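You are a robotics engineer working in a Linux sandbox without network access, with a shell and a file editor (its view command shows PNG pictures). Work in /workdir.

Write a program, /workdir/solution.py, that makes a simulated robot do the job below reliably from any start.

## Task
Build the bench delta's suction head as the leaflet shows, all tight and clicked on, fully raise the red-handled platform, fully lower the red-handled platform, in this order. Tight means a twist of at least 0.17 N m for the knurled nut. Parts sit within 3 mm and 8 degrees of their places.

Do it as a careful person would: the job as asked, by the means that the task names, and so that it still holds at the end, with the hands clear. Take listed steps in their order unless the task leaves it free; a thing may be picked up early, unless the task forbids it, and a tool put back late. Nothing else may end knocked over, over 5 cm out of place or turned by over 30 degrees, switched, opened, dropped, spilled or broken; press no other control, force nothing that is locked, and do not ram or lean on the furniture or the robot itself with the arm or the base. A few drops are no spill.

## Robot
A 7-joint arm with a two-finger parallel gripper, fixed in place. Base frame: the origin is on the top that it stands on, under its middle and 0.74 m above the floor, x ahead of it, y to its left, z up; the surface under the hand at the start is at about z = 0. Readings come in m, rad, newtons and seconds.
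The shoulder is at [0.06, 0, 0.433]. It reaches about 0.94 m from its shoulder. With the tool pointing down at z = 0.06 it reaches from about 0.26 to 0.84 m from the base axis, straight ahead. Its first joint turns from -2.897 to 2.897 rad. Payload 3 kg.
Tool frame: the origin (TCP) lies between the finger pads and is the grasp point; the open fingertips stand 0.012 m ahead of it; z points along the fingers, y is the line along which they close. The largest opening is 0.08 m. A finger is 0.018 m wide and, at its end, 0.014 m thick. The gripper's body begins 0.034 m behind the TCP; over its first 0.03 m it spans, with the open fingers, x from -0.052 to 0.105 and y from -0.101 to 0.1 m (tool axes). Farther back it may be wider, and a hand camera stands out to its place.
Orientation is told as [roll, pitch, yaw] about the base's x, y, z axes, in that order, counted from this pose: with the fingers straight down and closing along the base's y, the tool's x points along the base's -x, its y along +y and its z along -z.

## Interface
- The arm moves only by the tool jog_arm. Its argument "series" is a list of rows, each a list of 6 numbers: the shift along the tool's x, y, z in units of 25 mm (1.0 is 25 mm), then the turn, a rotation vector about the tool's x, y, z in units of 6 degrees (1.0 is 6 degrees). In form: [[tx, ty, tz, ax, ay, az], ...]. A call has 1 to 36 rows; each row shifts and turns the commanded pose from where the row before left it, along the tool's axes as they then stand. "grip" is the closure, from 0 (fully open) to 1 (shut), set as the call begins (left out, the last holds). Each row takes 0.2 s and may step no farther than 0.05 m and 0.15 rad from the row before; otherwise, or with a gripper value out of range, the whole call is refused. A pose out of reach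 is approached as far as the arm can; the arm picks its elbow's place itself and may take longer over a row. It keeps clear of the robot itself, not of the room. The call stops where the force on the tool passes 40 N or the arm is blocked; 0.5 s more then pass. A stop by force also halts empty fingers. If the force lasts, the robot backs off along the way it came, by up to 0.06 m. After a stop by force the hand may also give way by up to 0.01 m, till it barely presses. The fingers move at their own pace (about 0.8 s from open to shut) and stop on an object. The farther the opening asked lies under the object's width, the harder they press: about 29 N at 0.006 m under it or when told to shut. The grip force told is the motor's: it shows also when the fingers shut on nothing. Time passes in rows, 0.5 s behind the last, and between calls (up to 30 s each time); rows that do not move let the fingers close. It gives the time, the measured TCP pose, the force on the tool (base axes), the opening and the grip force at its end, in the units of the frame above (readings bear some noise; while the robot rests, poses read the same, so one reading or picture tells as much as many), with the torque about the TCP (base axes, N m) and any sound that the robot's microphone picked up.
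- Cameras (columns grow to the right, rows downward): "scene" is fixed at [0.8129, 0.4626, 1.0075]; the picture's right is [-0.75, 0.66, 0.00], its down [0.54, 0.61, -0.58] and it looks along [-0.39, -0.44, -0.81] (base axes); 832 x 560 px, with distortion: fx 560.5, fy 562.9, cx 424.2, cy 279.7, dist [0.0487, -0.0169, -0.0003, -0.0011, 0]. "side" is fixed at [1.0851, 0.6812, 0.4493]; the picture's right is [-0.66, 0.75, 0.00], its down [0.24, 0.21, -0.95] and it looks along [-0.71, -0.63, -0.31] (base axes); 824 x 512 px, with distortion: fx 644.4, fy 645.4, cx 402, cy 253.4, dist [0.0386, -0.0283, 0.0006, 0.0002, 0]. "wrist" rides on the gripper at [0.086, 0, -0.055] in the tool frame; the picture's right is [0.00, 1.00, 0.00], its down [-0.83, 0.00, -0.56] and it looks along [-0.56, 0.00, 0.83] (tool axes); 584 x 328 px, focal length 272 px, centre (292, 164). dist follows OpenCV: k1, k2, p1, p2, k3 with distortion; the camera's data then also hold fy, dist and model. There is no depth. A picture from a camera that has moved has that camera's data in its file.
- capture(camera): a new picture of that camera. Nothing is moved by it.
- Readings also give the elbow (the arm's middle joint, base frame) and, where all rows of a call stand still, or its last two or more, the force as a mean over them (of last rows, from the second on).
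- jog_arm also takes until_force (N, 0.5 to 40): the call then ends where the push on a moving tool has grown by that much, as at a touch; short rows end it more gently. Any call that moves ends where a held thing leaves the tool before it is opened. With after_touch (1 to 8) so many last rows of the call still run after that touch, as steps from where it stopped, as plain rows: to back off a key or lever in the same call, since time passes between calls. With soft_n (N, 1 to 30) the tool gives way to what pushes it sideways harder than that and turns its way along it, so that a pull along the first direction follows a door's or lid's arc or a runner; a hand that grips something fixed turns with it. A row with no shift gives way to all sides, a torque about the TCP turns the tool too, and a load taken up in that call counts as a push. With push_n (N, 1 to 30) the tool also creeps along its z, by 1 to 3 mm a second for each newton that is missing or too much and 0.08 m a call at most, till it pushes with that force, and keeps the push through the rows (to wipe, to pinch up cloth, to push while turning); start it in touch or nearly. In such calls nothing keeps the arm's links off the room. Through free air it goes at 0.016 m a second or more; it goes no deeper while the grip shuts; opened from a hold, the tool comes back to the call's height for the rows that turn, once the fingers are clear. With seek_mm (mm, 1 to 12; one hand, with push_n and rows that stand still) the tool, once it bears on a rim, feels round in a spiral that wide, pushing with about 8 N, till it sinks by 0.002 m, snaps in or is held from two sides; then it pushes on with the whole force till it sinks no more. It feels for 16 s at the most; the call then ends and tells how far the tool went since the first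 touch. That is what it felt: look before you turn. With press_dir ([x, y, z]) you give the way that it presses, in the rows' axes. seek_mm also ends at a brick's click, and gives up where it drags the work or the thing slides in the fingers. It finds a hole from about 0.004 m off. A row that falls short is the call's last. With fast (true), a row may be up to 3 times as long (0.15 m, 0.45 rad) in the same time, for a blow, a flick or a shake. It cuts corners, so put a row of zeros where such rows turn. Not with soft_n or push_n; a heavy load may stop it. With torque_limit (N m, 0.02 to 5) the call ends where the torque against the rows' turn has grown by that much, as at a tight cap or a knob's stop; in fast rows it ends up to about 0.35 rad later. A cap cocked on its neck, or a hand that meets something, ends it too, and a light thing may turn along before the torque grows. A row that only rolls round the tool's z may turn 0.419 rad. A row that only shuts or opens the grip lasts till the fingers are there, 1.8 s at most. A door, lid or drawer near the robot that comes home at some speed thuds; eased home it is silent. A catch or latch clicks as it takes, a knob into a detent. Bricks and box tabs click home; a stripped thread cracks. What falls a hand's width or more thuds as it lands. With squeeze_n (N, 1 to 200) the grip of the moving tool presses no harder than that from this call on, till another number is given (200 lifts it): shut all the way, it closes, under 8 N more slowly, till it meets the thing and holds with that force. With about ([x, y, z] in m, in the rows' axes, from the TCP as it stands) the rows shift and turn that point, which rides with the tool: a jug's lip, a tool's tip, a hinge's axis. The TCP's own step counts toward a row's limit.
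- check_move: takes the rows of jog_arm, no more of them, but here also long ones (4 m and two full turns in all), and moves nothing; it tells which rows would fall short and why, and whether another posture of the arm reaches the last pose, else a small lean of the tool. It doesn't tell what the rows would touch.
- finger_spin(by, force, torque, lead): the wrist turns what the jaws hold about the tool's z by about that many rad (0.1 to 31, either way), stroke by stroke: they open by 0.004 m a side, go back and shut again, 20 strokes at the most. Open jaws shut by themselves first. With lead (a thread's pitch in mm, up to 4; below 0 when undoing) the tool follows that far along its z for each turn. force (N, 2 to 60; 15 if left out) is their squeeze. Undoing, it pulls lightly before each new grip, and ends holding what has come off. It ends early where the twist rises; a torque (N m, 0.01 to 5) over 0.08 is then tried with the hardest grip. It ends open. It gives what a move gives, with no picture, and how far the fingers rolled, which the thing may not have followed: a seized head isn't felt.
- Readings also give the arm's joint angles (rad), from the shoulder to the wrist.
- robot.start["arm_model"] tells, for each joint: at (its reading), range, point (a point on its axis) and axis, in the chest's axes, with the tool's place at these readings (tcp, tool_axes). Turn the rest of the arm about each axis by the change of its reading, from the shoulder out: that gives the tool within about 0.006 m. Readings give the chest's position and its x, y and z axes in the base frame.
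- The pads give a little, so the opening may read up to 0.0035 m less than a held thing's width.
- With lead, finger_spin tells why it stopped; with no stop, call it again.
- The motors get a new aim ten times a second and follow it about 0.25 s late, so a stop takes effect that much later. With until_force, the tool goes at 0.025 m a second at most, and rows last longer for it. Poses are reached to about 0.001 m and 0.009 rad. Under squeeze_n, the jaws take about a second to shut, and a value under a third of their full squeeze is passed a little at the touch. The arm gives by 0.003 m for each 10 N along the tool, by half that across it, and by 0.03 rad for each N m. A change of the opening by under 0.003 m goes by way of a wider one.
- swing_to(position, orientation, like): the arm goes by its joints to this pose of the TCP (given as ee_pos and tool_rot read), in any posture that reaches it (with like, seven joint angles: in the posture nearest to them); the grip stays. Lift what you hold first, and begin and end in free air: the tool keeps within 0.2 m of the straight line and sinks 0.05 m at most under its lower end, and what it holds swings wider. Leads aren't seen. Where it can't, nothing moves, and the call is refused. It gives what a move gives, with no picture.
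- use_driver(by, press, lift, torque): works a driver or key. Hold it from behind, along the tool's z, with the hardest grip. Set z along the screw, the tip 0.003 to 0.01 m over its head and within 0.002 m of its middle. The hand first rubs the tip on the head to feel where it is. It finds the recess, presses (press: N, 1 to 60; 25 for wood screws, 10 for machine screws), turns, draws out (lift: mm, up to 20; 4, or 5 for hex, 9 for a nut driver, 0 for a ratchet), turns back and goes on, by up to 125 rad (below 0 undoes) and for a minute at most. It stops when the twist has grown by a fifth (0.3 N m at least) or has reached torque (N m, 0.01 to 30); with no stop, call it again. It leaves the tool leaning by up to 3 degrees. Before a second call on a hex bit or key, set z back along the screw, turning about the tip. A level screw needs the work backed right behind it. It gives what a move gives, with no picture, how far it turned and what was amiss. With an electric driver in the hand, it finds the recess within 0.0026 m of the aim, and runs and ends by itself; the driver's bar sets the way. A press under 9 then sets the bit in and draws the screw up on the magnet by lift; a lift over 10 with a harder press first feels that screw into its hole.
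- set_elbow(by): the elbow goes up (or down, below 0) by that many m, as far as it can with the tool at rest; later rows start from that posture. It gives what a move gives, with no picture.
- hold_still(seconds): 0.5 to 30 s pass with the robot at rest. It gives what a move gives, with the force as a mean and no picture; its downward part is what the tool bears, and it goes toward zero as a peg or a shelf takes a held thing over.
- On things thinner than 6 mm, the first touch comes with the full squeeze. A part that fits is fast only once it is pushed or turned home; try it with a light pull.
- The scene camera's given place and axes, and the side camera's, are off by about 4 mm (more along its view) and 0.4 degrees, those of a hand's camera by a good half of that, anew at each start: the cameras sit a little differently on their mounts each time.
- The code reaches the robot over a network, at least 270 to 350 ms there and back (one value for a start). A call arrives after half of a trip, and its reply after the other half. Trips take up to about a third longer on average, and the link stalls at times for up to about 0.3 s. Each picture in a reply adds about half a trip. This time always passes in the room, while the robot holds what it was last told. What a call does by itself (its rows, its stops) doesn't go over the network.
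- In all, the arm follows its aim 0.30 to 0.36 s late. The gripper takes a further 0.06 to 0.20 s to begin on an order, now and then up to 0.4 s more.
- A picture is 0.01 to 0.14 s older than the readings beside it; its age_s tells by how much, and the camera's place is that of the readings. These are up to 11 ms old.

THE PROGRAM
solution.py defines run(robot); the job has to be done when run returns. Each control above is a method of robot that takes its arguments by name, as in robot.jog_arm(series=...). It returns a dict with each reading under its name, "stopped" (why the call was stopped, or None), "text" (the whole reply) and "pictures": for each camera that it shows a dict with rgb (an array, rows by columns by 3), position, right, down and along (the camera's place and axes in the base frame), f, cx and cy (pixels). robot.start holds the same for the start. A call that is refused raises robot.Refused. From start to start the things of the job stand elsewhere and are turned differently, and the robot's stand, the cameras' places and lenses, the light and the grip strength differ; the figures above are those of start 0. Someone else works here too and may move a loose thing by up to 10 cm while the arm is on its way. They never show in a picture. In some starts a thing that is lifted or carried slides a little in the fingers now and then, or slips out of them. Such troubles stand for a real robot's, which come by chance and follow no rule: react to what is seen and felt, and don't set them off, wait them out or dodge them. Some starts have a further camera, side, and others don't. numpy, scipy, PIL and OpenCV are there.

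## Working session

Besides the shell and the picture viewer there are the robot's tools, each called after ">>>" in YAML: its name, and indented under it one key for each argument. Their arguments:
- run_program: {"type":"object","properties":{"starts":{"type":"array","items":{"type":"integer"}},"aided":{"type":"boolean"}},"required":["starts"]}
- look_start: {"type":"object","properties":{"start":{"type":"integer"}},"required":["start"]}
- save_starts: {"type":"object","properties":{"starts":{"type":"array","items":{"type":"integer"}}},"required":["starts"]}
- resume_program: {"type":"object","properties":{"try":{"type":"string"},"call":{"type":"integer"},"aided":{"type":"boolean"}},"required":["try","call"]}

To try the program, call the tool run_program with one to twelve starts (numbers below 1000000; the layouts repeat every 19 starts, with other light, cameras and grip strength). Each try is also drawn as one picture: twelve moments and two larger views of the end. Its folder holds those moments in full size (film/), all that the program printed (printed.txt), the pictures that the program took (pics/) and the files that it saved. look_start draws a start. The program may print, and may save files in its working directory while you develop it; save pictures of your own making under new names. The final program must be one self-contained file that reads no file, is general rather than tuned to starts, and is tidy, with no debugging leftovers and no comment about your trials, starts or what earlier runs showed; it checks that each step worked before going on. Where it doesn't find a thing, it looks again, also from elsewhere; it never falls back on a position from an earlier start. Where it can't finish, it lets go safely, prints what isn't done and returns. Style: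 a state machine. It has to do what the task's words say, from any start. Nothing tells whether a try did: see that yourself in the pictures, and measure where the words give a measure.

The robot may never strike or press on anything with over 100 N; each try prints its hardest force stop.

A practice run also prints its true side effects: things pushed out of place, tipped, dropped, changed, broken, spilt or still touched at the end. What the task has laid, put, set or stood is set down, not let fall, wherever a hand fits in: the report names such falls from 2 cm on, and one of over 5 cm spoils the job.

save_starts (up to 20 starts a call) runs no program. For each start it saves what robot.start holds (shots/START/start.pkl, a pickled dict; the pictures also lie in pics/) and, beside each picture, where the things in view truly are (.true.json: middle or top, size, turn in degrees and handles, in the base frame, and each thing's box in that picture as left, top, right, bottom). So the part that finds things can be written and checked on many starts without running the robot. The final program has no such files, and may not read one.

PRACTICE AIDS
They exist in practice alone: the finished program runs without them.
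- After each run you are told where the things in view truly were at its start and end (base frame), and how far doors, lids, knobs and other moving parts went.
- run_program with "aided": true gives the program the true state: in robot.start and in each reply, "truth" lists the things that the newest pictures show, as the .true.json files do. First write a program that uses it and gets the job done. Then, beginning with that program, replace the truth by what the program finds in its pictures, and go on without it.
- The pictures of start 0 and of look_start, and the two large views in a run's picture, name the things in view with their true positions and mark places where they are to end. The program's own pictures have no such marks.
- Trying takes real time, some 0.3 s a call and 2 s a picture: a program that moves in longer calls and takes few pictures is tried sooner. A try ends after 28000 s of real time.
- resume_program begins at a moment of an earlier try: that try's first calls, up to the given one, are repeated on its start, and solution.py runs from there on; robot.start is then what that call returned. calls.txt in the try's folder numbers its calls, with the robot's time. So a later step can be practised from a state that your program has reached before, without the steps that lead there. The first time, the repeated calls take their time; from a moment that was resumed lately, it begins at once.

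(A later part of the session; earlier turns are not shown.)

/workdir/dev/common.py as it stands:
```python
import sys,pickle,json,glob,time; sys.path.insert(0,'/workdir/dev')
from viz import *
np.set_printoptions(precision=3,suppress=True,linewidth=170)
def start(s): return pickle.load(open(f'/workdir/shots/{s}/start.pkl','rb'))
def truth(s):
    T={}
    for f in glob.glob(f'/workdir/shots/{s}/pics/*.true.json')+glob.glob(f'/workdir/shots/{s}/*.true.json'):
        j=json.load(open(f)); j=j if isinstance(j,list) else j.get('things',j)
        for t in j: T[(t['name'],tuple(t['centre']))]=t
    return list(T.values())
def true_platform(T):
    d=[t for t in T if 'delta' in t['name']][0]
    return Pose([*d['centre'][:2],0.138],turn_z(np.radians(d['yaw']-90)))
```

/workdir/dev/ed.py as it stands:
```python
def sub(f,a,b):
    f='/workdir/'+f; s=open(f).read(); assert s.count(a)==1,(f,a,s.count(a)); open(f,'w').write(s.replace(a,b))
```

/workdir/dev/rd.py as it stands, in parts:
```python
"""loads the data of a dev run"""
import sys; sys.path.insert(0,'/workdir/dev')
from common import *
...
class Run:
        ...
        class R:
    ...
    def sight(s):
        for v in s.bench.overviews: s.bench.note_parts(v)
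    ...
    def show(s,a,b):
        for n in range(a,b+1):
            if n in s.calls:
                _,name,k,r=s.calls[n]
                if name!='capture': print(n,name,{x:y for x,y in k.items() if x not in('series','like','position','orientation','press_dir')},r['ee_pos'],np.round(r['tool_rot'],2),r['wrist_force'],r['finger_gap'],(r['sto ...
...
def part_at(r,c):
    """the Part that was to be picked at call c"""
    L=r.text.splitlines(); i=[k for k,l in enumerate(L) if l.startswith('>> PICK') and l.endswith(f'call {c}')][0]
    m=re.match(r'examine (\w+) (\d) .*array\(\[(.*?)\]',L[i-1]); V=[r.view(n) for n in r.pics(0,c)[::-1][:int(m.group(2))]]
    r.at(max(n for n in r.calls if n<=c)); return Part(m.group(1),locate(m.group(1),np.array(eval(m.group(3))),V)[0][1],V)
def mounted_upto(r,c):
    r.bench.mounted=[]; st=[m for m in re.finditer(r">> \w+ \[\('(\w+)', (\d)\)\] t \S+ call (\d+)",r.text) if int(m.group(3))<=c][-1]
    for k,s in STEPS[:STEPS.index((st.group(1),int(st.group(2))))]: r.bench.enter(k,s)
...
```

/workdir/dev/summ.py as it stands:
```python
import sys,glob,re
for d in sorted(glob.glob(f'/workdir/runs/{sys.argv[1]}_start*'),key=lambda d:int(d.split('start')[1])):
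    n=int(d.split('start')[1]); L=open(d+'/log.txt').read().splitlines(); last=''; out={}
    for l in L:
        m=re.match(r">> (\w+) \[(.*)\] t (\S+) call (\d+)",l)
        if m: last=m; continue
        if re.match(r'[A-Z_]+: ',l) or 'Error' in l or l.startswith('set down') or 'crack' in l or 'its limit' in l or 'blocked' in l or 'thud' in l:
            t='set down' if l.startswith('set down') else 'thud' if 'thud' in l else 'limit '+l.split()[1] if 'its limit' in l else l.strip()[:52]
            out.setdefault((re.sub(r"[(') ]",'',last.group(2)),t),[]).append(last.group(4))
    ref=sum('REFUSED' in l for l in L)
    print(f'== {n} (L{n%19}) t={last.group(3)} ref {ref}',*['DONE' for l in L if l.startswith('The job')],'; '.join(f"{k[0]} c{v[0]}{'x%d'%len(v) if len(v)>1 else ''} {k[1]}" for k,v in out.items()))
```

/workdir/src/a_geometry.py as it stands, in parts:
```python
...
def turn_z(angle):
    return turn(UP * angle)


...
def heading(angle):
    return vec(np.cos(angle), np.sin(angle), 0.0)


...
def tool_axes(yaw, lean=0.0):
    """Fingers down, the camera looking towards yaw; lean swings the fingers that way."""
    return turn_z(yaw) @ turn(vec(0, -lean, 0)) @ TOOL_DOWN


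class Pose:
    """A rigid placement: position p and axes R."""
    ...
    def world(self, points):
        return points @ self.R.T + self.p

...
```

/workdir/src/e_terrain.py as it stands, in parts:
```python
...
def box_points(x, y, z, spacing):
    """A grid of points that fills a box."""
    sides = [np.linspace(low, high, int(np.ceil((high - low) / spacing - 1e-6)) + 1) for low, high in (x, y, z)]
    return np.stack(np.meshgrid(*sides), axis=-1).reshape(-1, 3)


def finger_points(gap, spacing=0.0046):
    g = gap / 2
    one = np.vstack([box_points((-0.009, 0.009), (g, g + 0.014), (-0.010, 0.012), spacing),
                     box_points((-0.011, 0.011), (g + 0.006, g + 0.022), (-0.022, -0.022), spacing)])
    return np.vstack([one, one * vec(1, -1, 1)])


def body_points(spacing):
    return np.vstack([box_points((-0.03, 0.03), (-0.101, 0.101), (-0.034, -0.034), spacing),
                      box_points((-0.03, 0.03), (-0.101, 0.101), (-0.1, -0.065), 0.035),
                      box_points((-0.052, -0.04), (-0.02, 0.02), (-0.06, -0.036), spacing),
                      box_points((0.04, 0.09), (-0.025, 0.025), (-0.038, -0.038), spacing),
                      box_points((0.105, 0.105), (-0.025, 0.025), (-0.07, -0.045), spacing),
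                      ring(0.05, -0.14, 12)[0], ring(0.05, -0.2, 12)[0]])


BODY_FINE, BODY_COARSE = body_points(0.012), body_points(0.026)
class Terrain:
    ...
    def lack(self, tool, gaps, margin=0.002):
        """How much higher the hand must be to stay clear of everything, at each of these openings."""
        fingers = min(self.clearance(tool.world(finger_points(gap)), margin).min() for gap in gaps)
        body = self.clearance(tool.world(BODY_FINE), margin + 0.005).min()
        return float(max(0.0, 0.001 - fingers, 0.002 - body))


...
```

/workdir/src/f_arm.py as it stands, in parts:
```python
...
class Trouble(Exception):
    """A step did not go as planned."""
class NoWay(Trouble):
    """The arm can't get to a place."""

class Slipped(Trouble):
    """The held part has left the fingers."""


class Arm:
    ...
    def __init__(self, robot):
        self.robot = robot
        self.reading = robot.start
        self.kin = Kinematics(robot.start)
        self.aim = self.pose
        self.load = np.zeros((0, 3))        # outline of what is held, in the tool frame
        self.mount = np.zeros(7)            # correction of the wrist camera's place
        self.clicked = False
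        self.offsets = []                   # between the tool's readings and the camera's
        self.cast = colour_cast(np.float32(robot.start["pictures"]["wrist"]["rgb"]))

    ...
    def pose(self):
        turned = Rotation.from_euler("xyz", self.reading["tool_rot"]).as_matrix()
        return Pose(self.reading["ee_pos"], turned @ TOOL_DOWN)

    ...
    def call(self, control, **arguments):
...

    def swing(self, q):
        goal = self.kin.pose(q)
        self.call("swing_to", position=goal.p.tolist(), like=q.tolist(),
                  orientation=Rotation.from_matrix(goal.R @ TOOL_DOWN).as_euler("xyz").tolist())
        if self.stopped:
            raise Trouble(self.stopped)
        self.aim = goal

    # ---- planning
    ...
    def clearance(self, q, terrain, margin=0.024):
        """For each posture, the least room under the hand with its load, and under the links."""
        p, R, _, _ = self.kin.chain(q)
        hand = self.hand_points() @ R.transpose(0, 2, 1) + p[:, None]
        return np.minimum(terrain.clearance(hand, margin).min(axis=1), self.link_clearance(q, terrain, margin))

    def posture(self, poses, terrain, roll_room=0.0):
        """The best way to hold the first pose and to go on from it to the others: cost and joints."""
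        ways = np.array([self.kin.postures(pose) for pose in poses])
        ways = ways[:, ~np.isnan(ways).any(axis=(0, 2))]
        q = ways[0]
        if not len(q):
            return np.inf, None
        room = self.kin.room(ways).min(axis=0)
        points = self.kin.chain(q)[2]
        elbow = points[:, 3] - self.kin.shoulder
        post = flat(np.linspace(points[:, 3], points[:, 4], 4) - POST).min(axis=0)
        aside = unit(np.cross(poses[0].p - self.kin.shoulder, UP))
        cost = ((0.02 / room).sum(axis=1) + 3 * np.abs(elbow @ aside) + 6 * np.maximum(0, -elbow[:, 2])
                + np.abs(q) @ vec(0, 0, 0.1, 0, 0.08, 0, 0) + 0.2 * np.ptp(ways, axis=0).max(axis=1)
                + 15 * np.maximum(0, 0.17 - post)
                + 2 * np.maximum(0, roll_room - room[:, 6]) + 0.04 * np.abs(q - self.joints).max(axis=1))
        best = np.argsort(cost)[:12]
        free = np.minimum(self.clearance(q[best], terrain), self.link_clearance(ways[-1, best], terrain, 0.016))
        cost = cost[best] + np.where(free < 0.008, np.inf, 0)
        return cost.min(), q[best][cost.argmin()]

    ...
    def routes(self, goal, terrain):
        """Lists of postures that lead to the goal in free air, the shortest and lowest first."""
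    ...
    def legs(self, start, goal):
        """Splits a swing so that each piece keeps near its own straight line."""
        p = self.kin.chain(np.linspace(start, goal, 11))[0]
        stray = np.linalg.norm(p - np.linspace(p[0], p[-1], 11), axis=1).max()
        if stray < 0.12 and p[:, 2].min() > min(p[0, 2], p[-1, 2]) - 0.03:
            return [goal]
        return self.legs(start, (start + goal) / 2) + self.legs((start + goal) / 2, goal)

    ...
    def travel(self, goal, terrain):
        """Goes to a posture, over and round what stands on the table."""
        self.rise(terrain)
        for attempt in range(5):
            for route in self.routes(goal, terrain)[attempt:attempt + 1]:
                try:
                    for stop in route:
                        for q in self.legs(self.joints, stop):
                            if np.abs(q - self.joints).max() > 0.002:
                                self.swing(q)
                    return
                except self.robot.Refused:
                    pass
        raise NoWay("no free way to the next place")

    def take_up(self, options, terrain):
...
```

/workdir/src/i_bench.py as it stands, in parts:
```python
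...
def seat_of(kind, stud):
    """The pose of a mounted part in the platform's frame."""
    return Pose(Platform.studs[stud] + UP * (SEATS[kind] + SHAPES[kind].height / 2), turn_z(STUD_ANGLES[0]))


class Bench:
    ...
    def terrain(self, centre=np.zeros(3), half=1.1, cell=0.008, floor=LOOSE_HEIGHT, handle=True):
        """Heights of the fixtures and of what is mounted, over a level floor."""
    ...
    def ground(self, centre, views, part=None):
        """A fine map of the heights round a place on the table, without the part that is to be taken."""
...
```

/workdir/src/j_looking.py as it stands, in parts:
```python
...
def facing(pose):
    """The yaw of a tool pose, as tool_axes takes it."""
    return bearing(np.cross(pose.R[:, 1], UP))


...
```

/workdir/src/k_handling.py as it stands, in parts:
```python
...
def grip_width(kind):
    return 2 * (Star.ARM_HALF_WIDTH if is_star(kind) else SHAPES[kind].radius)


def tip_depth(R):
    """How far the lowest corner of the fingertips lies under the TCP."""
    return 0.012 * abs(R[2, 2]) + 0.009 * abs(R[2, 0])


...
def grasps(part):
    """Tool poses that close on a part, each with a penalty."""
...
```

View /workdir/v/a.png

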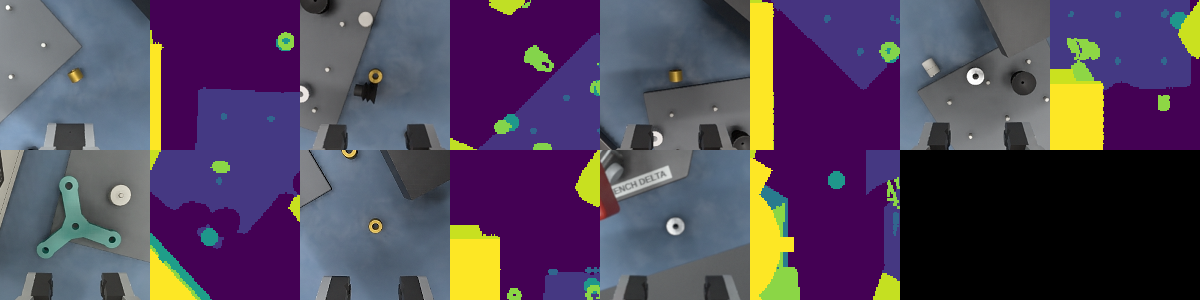

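```bash
cd /workdir && cat > /tmp/e1.py <<'E'
import sys; sys.path.insert(0,'/workdir/dev')
from ed import sub
sub('src/f_arm.py','''    def swing(self, q):
        goal = self.kin.pose(q)
        self.call("swing_to", position=goal.p.tolist(), like=q.tolist(),
                  orientation=Rotation.from_matrix(goal.R @ TOOL_DOWN).as_euler("xyz").tolist())
        if self.stopped:
            raise Trouble(self.stopped)
        self.aim = goal
''','''    def swing(self, q, splits=3):
        """Goes to a posture by the joints; what is refused as a whole is tried in halves."""
        goal = self.kin.pose(q)
        try:
            self.call("swing_to", position=goal.p.tolist(), like=q.tolist(),
                      orientation=Rotation.from_matrix(goal.R @ TOOL_DOWN).as_euler("xyz").tolist())
        except self.robot.Refused:
            if not splits:
                raise
            self.swing((self.joints + q) / 2, splits - 1)
            self.swing(q, splits - 1)
        if self.stopped:
            raise Bumped(self.stopped)
        self.aim = goal
''')
sub('src/f_arm.py','''class Slipped(''','''class Bumped(Trouble):
    """The arm has met something on its way through what seemed free air."""


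class Slipped(''')
sub('src/f_arm.py','''        self.clicked = False
''','''        self.clicked = False
        self.shunned = np.zeros((0, 7))     # postures that the arm has failed to get to
''')
sub('src/f_arm.py','''                + 15 * np.maximum(0, 0.17 - post)
''','''                + 15 * np.maximum(0, 0.17 - post) + 2 * (np.abs(q[:, None] - self.shunned).max(axis=2) < 0.3).sum(axis=1)
''')
sub('src/f_arm.py','''        for attempt in range(5):
            for route in self.routes(goal, terrain)[attempt:attempt + 1]:
                try:
                    for stop in route:
                        for q in self.legs(self.joints, stop):
                            if np.abs(q - self.joints).max() > 0.002:
                                self.swing(q)
                    return
                except self.robot.Refused:
                    pass
        raise NoWay("no free way to the next place")
''','''        for attempt in range(3):
            for route in self.routes(goal, terrain)[attempt:attempt + 1]:
                try:
                    for stop in route:
                        for q in self.legs(self.joints, stop):
                            if np.abs(q - self.joints).max() > 0.002:
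                                self.swing(q)
                    return
                except self.robot.Refused:
                    continue
                except Bumped:
                    self.shunned = np.vstack([self.shunned, goal])
                    raise
        raise NoWay("no free way to the next place")
''')
sub('src/e_terrain.py','''    return np.vstack([box_points((-0.03, 0.03), (-0.101, 0.101), (-0.034, -0.034), spacing),
                      box_points((-0.03, 0.03), (-0.101, 0.101), (-0.1, -0.065), 0.035),
                      box_points((-0.052, -0.04)''','''    return np.vstack([box_points((-0.022, 0.022), (-0.101, 0.101), (-0.034, -0.034), spacing),
                      box_points((-0.028, 0.028), (-0.101, 0.101), (-0.065, -0.065), 2 * spacing),
                      box_points((-0.032, 0.032), (-0.101, 0.101), (-0.1, -0.1), 2 * spacing),
                      box_points((-0.052, -0.04)''')
sub('src/e_terrain.py','margin + 0.005).min()','2 * margin + 0.002).min()')
E
python /tmp/e1.py; cat > dev/t36.py <<'E'
from rd import *
for n,c in ((21,200),(24,100),(24,132),(25,249),(30,49),(34,121),(37,244)):
    r=Run(f'018_start{n}'); r.sight(); mounted_upto(r,c); p=part_at(r,c); g=r.bench.ground(p.pose.p,p.views,p); w=grip_width(p.kind)
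    L=sorted([(g.lack(t,(w,w+.007)),i,t) for i,(_,t) in enumerate(grasps(p))])
    for l,_,t in L[:2]:
        P=np.vstack([finger_points(w+.007),BODY_FINE]); nf=len(P)-len(BODY_FINE); C=np.concatenate([g.clearance(t.world(P[:nf]),.002),g.clearance(t.world(BODY_FINE),.006)]); i=C.argmin()
        print(n,p.kind,round(l,4),'yaw',round(np.degrees(facing(t))),'lean',round(np.degrees(np.arcsin(-t.R[2,0]))),'point',P[i],'world',t.world(P[i]),'ground',round(t.world(P[i])[2]-C[i],3))
E
cd dev && python t36.py
```

```text
21 filter 0.0508 yaw 70 lean -40 point [ 0.022   0.0891 -0.034 ] world [0.1588 0.2157 0.0556] ground 0.104
21 filter 0.0515 yaw 70 lean -45 point [ 0.022  0.101 -0.034] world [0.1488 0.223  0.0549] ground 0.104
24 filter 0.0071 yaw 60 lean 0 point [ 0.009  -0.0226  0.012 ] world [0.2344 0.3361 0.0007] ground 0.007
24 filter 0.0071 yaw -120 lean 0 point [-0.009   0.0226  0.012 ] world [0.2344 0.3361 0.0007] ground 0.007
24 filter 0.0576 yaw 50 lean -40 point [ 0.011  0.101 -0.034] world [0.1549 0.1974 0.0482] ground 0.104
24 filter 0.059 yaw 50 lean -45 point [ 0.011  0.101 -0.034] world [0.1567 0.1996 0.0468] ground 0.104
25 nut 0.0 yaw 90 lean -30 point [-0.022 -0.101 -0.034] world [0.2858 0.269  0.0437] ground 0.042
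25 nut 0.0 yaw -90 lean 30 point [ 0.022   0.0772 -0.034 ] world [0.2621 0.269  0.0437] ground 0.042
30 manifold 0.0 yaw 43 lean -30 point [-0.009   0.0275  0.012 ] world [ 0.6906 -0.2665  0.0117] ground 0.007
30 manifold 0.0 yaw 43 lean -20 point [-0.009   0.0275  0.012 ] world [ 0.6925 -0.2648  0.0117] ground 0.007
34 filter 0.0034 yaw 90 lean -20 point [-0.022 -0.101 -0.034] world [0.2899 0.2703 0.0399] ground 0.041
34 filter 0.0089 yaw 90 lean -30 point [-0.022 -0.101 -0.034] world [0.2899 0.2741 0.0344] ground 0.041
37 nut 0.0 yaw 165 lean 20 point [0.009  0.0149 0.012 ] world [ 0.5193 -0.1737  0.0031] ground 0.0
37 nut 0.0 yaw -30 lean -30 point [-0.009   0.0149  0.012 ] world [ 0.5279 -0.1461  0.0031] ground 0.0
```

```bash
cd /workdir/dev && cat > t37.py <<'E'
from rd import *
r=Run('018_start31'); b=r.bench; near=b.terrain(b.platform.p,0.25,0.002,floor=0.0)
for kind in ('gasket','manifold'):
  for rad in (0.024,0.027,0.031,0.035,0.052):
    for side in (0,np.pi):
        s=''
        for lean in LEANS[1::2]:
            R=tool_axes(side,lean); g=Pose(rad*heading(0)-UP*SHAPES[kind].height/2+UP*(FINGERTIPS[kind]+tip_depth(R)),R)
            L=[near.lack(b.platform@seat_of(kind,3)@Pose(np.zeros(3),turn_z(k*2*np.pi/3))@g,(0.02,0.032)) for k in range(3)]
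            s+=' %2d:%2.0f'%(round(np.degrees(lean)),1000*min(L))
        print(kind,rad,round(side),s)
for n in (31,33):
    print(os.popen(f'python summ.py 018 | grep "^== {n}"').read() if (os:=__import__('os')) else '')
E
python t37.py
```

```text
gasket 0.024 0  -40:27 -30:22 -20:22 -10:17  0:14 10:17 20:22 30:22
gasket 0.024 3  -40:27 -30:22 -20:22 -10:17  0:14 10:17 20:22 30:22
gasket 0.027 0  -40:27 -30:22 -20:22 -10:17  0:14 10:17 20:22 30:22
gasket 0.027 3  -40:27 -30:22 -20:22 -10:17  0:14 10:17 20:22 30:22
gasket 0.031 0  -40:19 -30:22 -20:18 -10:17  0:14 10:17 20:22 30:27
gasket 0.031 3  -40:34 -30:27 -20:22 -10:17  0:14 10:17 20:18 30:22
gasket 0.035 0  -40:19 -30:16 -20:18 -10:16  0:14 10:17 20:22 30:27
gasket 0.035 3  -40:34 -30:27 -20:22 -10:17  0:14 10:16 20:18 30:16
gasket 0.052 0  -40: 5 -30: 5 -20:10 -10:14  0:14 10:18 20:28 30:33
gasket 0.052 3  -40:44 -30:34 -20:30 -10:21  0:14 10:14 20:10 30: 5
manifold 0.024 0  -40:17 -30:12 -20:12 -10: 7  0: 4 10: 7 20:12 30:12
manifold 0.024 3  -40:17 -30:12 -20:12 -10: 7  0: 4 10: 7 20:12 30:12
manifold 0.027 0  -40:17 -30:12 -20:12 -10: 7  0: 4 10: 7 20:12 30:12
manifold 0.027 3  -40:17 -30:12 -20:12 -10: 7  0: 4 10: 7 20:12 30:12
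manifold 0.031 0  -40: 9 -30:12 -20: 8 -10: 7  0: 4 10: 7 20:12 30:17
manifold 0.031 3  -40:24 -30:17 -20:12 -10: 7  0: 4 10: 7 20: 8 30:12
manifold 0.035 0  -40: 9 -30: 6 -20: 8 -10: 6  0: 4 10: 7 20:12 30:17
manifold 0.035 3  -40:24 -30:17 -20:12 -10: 7  0: 4 10: 6 20: 8 30: 6
manifold 0.052 0  -40: 0 -30: 0 -20: 0 -10: 4  0: 4 10: 8 20:18 30:23
manifold 0.052 3  -40:34 -30:24 -20:20 -10:11  0: 4 10: 4 20: 0 30: 0
== 31 (L12) t=461.7 ref 128 gasket,3 c39 MOUNT: no free way to the next place; gasket,3 c51 SET_DOWN: no free place to set the part down; gasket,3 c146 set down; manifold,3 c199 MOUNT: no free way to the next place; manifold,3 c210x8 SET_DOWN: no free place to set the part down; manifold,3 c319 GIVE_UP: no free place to set the part down

== 33 (L14) t=283.0 ref 0 gasket,3 c38 MOUNT: no free way to the next place; gasket,3 c38x8 SET_DOWN: no free place to set the part down; gasket,3 c139 GIVE_UP: no free place to set the part down
```

```bash
cd /workdir/dev && python summ.py 018 | cut -c1-700; cat > t38.py <<'E'
from rd import *
for n,a,b in ((26,66,76),(37,136,146)):
    r=Run(f'018_start{n}'); print(n); r.show(a,b)
E
python t38.py; grep -h "its limit" ../runs/018_start{26,37}/log.txt | head -3
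```

```text
== 21 (L2) t=600.9 ref 20 ejector,3 c77 PICK: the fingers met something beside the part; filter,1 c149 MOUNT: no free way to the next place; filter,1 c184 SET_DOWN: the part slipped out of the fingers; filter,1 c200x7 PICK: no free way to the next place
== 24 (L5) t=561.4 ref 0 filter,0 c100 PICK: no free way to the next place; filter,1 c132x5 PICK: no free way to the next place; filter,2 c235 limit swing_to; filter,2 c235 limit the
== 25 (L6) t=1025.3 ref 0 nut,1 c249x2 PICK: no free way to the next place; nut,1 c291x15 limit swing_to; nut,1 c291x15 limit the
== 26 (L7) t=977.7 ref 160 manifold,3 c61 limit jog_arm; filter,1 c133x9 set down; filter,1 c159x8 MOUNT: no free way to the next place
== 28 (L9) t=934.7 ref 385 gasket,3 c45 MOUNT: no free way to the next place; gasket,3 c72 set down; ejector,3 c181x7 MOUNT: no free way to the next place; ejector,3 c217x7 set down; ejector,3 c417 thud; ejector,3 c417 MOUNT: the part slipped out of the fingers; ejector,3 c606 SET_DOWN: no free place to set the part down; ejector,3 c706 GIVE_UP: no free place to set the part down
== 30 (L11) t=226.6 ref 0 manifold,3 c49x9 PICK: no free way to the next place
== 31 (L12) t=461.7 ref 128 gasket,3 c39 MOUNT: no free way to the next place; gasket,3 c51 SET_DOWN: no free place to set the part down; gasket,3 c146 set down; manifold,3 c199 MOUNT: no free way to the next place; manifold,3 c210x8 SET_DOWN: no free place to set the part down; manifold,3 c319 GIVE_UP: no free place to set the part down
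== 32 (L13) t=1985.7 ref 887 filter,2 c151 PICK: the fingers met something beside the part; nut,2 c312 MOUNT: no free way to the next place; nut,2 c342x8 SET_DOWN: no free place to set the part down; nut,2 c1462 if time.time()-s.t0>s.limit or s.n>2500: raise Runti; nut,2 c1462 RuntimeError: dev watchdog
== 33 (L14) t=283.0 ref 0 gasket,3 c38 MOUNT: no free way to the next place; gasket,3 c38x8 SET_DOWN: no free place to set the part down; gasket,3 c139 GIVE_UP: no free place to set the part down
== 34 (L15) t=442.5 ref 0 filter,1 c121x12 PICK: no free way to the next place
== 36 (L17) t=1123.1 ref 920 manifold,3 c68 MOUNT: the part slipped out of the fingers; ejector,3 c117 MOUNT: no free way to the next place; ejector,3 c147x8 SET_DOWN: no free place to set the part down; ejector,3 c1267 GIVE_UP: no free place to set the part down
== 37 (L18) t=1619.8 ref 0 filter,1 c131 limit jog_arm; nut,1 c244x2 PICK: no free way to the next place; nut,1 c479x15 limit swing_to; nut,1 c479x15 limit the
26
66 jog_arm {} [0.309, 0.2206, 0.2152] [0.   0.   1.83] [0.5, 0.3, -1.2] 0.0193  
67 jog_arm {} [0.3068, 0.2208, 0.2155] [-0.01  0.01  1.83] [-0.1, 0.8, -0.6] 0.0193  
68 jog_arm {} [0.3073, 0.22, 0.2158] [-0.   -0.    1.83] [-0.1, 0.1, 0.0] 0.0193  
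69 jog_arm {'until_force': 6} [0.3071, 0.2198, 0.1579] [-0.    0.    1.83] [0.2, 0.9, 0.7] 0.0193 stopped in row 30: the force on the tool passed its limit at 
70 jog_arm {'grip': 0.60875} [0.3071, 0.2198, 0.1579] [-0.    0.    1.83] [-0.2, 0.0, 0.5] 0.0311  
71 jog_arm {'until_force': 6} [0.3082, 0.22, 0.2321] [-0.    0.    1.83] [0.8, -0.3, -0.5] 0.0311  
72 swing_to {} [0.045, 0.5521, 0.1447] [0.   0.39 1.6 ] [-0.9, 0.8, 0.5] 0.0311  
74 swing_to {} [0.0501, 0.5397, 0.0815] [-0.    0.   -3.12] [-0.4, 0.0, 0.3] 0.0311  
76 swing_to {} [0.046, 0.5397, 0.0673] [-0.    0.    0.26] [0.4, -0.7, 0.1] 0.0311  
37
136 jog_arm {} [0.3097, -0.186, 0.2152] [ 0.    0.03 -0.26] [0.7, 0.5, -1.0] 0.0163  
137 jog_arm {} [0.3106, -0.185, 0.2138] [ 0.    0.04 -0.27] [0.7, -0.4, -0.2] 0.0163  
138 jog_arm {} [0.3108, -0.1861, 0.2137] [ 0.    0.04 -0.26] [-0.6, 0.9, -1.0] 0.0163  
139 jog_arm {'until_force': 6} [0.3107, -0.1862, 0.2088] [ 0.    0.04 -0.26] [1.3, -0.4, 0.1] 0.0163 stopped in row 5: the force on the tool changed by as much a 
140 jog_arm {'push_n': 8, 'seek_mm': 4} [0.3126, -0.1867, 0.1675] [ 0.02  0.03 -0.26] [-0.5, 1.6, 6.1] 0.0163 stopped in row 3: the force on the tool passed its limit at  
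141 jog_arm {'grip': 0.64625} [0.3125, -0.1867, 0.1675] [ 0.02  0.03 -0.26] [0.1, -0.5, -0.4] 0.0282  
142 jog_arm {'until_force': 6} [0.313, -0.1863, 0.2289] [ 0.02  0.03 -0.26] [-0.3, 0.5, -0.7] 0.0282  
143 swing_to {} [0.4559, -0.1778, 0.238] [-0.2   0.2  -0.14] [0.3, -0.1, 0.8] 0.0282  
144 swing_to {} [0.5581, 0.0434, 0.1447] [-0.    0.38  0.09] [0.3, 0.7, 0.5] 0.0282  
146 swing_to {} [0.5518, 0.0381, 0.0853] [0.   0.   1.66] [-0.1, -0.1, 0.3] 0.0282  
   #69 jog_arm {'until_force': 6} stopped in row 30: the force on the tool passed its limit at 40 N (the readings are from a  [0.3071, 0.2198, 0.1579] [0.2, 0.9, 0.7] 0.0193
   #140 jog_arm {'push_n': 8, 'seek_mm': 4} stopped in row 3: the force on the tool passed its limit at 44 N (the readings are from af  [0.3126, -0.1867, 0.1675] [-0.5, 1.6, 6.1] 0.0163
   #483 swing_to {} the force on the tool passed its limit at 40 N (the readings are from after the stop); the  [-0.1319, -0.2907, 0.3125] [5.1, -3.4, 0.6] 0.0346
```

```bash
cd /workdir/dev && cat > t38.py <<'E'
from rd import *
for n,a,b in ((21,78,88),(32,152,162)):
    r=Run(f'018_start{n}'); print(n); r.show(a,b); i=r.text.index(f'call {a-1}\n'); print(r.text[i-200:i+400])
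E
python t38.py; cat t21.py
```

```text
21
78 swing_to {} [0.4355, -0.0177, 0.0712] [ 0.   -0.    1.57] [0.5, -0.1, 0.4] 0.031  
79 jog_arm {'grip': 0.52} [0.4353, -0.0178, 0.0711] [ 0.   -0.    1.57] [-0.4, 0.0, -0.9] 0.0381  
81 jog_arm {'until_force': 5} [0.4351, -0.018, 0.0392] [ 0.   -0.    1.57] [0.1, 0.4, -1.0] 0.0381  
82 jog_arm {} [0.435, -0.0181, 0.0391] [ 0.   -0.    1.57] [0.4, 1.0, 1.4] 0.0381  
83 jog_arm {} [0.435, -0.0181, 0.0391] [ 0.   -0.    1.58] [0.2, -0.4, 0.4] 0.0381  
84 jog_arm {} [0.4356, -0.0172, 0.0394] [ 0.   -0.    1.57] [-0.4, 0.0, -0.2] 0.0381  
85 jog_arm {'until_force': 4} [0.4359, -0.017, 0.0272] [ 0.   -0.    1.57] [-0.6, 0.0, 1.0] 0.0381 stopped in row 7: the force on the tool changed by as much a 
86 jog_arm {'until_force': 15} [0.4359, -0.0164, 0.0664] [ 0.   -0.    1.57] [0.0, -0.3, -0.8] 0.0381  
87 swing_to {} [0.4498, -0.019, 0.1448] [ 0.    0.39 -0.05] [-0.6, -1.4, -0.4] 0.0381  
 [('ejector', 3)] t 173.4 call 73
examine ejector 1 [(0.95, array([ 0.4378, -0.0179,  0.0112]), 16)]
examine ejector 2 [(0.91, array([ 0.4353, -0.0177,  0.0145]), 0)]
>> PICK [('ejector', 3)] t 181.3 call 77
hover 0.89 [ 0.  -0.3  0. ] lean 0 opening 0.012 tips 0.0095
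PICK: the fingers met something beside the part
>> FETCH [('ejector', 3)] t 194.8 call 85
examine ejector 1 [(0.98, array([ 0.4375, -0.0177,  0.0114]), 14)]
examine ejector 2 [(0.92, array([ 0.4353, -0.0177,  0.0142]), 0)]
>> PICK [('ejector', 3)] t 206.1 call 90
hover 0.86 [-0.3 -0.1  0. ] lean 0 opening 0.012 tips 0.016
>> MOUN
32
152 swing_to {} [0.2725, -0.1982, 0.0719] [-0.  0. -0.] [0.4, -0.5, 0.6] 0.0283  
153 jog_arm {'grip': 0.63375} [0.2725, -0.1982, 0.0718] [-0.  0.  0.] [0.0, 0.1, 0.1] 0.029  
155 jog_arm {'until_force': 5} [0.272, -0.1986, 0.0395] [-0.  0.  0.] [0.0, -0.4, -0.4] 0.029  
156 jog_arm {} [0.272, -0.1985, 0.0395] [-0.  0.  0.] [-0.8, -0.4, -0.7] 0.029  
157 jog_arm {'until_force': 4} [0.273, -0.1981, 0.0274] [-0.  0.  0.] [-0.1, 0.2, 0.0] 0.029 stopped in row 7: the force on the tool changed by as much a 
158 jog_arm {'until_force': 15} [0.2725, -0.198, 0.0669] [-0.  0.  0.] [-0.4, -0.7, -0.4] 0.029  
159 swing_to {} [0.2826, -0.2081, 0.1443] [ 0.    0.38 -0.75] [-0.2, 0.0, -0.2] 0.029  
161 swing_to {} [0.2712, -0.2032, 0.0887] [0.   0.   0.82] [0.0, -0.1, 0.3] 0.029  
TCH [('filter', 2)] t 307.9 call 146
examine filter 1 [(0.94, array([ 0.2749, -0.2001,  0.0105]), 17)]
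examine filter 2 [(0.88, array([ 0.2723, -0.1984,  0.0148]), 0)]
>> PICK [('filter', 2)] t 317.3 call 151
hover 0.91 [-0.2 -0.1  0. ] lean 0 opening 0.012 tips 0.0098
PICK: the fingers met something beside the part
>> FETCH [('filter', 2)] t 328.6 call 157
examine filter 1 [(0.96, array([ 0.2743, -0.2005,  0.0102]), 15)]
examine filter 2 [(0.9, array([ 0.2725, -0.1984,  0.0147]), 0)]
>> PICK [('filter', 2)] t 337.8 call 162
hover 0.9 [-0.  -0.2  0. ] lean 0 opening 0.012 tips 0.0097
>> MOUNT 
from rd import *
r=Run('017_start7'); r.sight(); b=r.bench
print([np.round(s,2) for _,s in zip(range(5),b.free_spots(vec(0,.34,0),r.arm.kin.shoulder))])
h=r.hand; r.at(141); R=tool_axes(0,np.radians(30)); h.hold('filter',Pose(R.T@vec(0.003,0,-0.007),R.T@turn(vec(0,-np.pi/2,0))))
R2=tool_axes(0,np.radians(-45)); G2=Pose(R2.T@vec(-0.003,0,-0.007),R2.T@turn(vec(0,np.pi/2,0)))
for G in (h.grasp,G2):
  h.hold('filter',G)
  for _,spot in zip(range(5),b.free_spots(vec(0,.34,0),r.arm.kin.shoulder)):
    t=time.time(); o=h.setting_options(spot,b.ground(spot,b.overviews)); print(spot,len(o),np.round(sorted(c for c,_,_ in o)[:3],2),round(time.time()-t,1))
```

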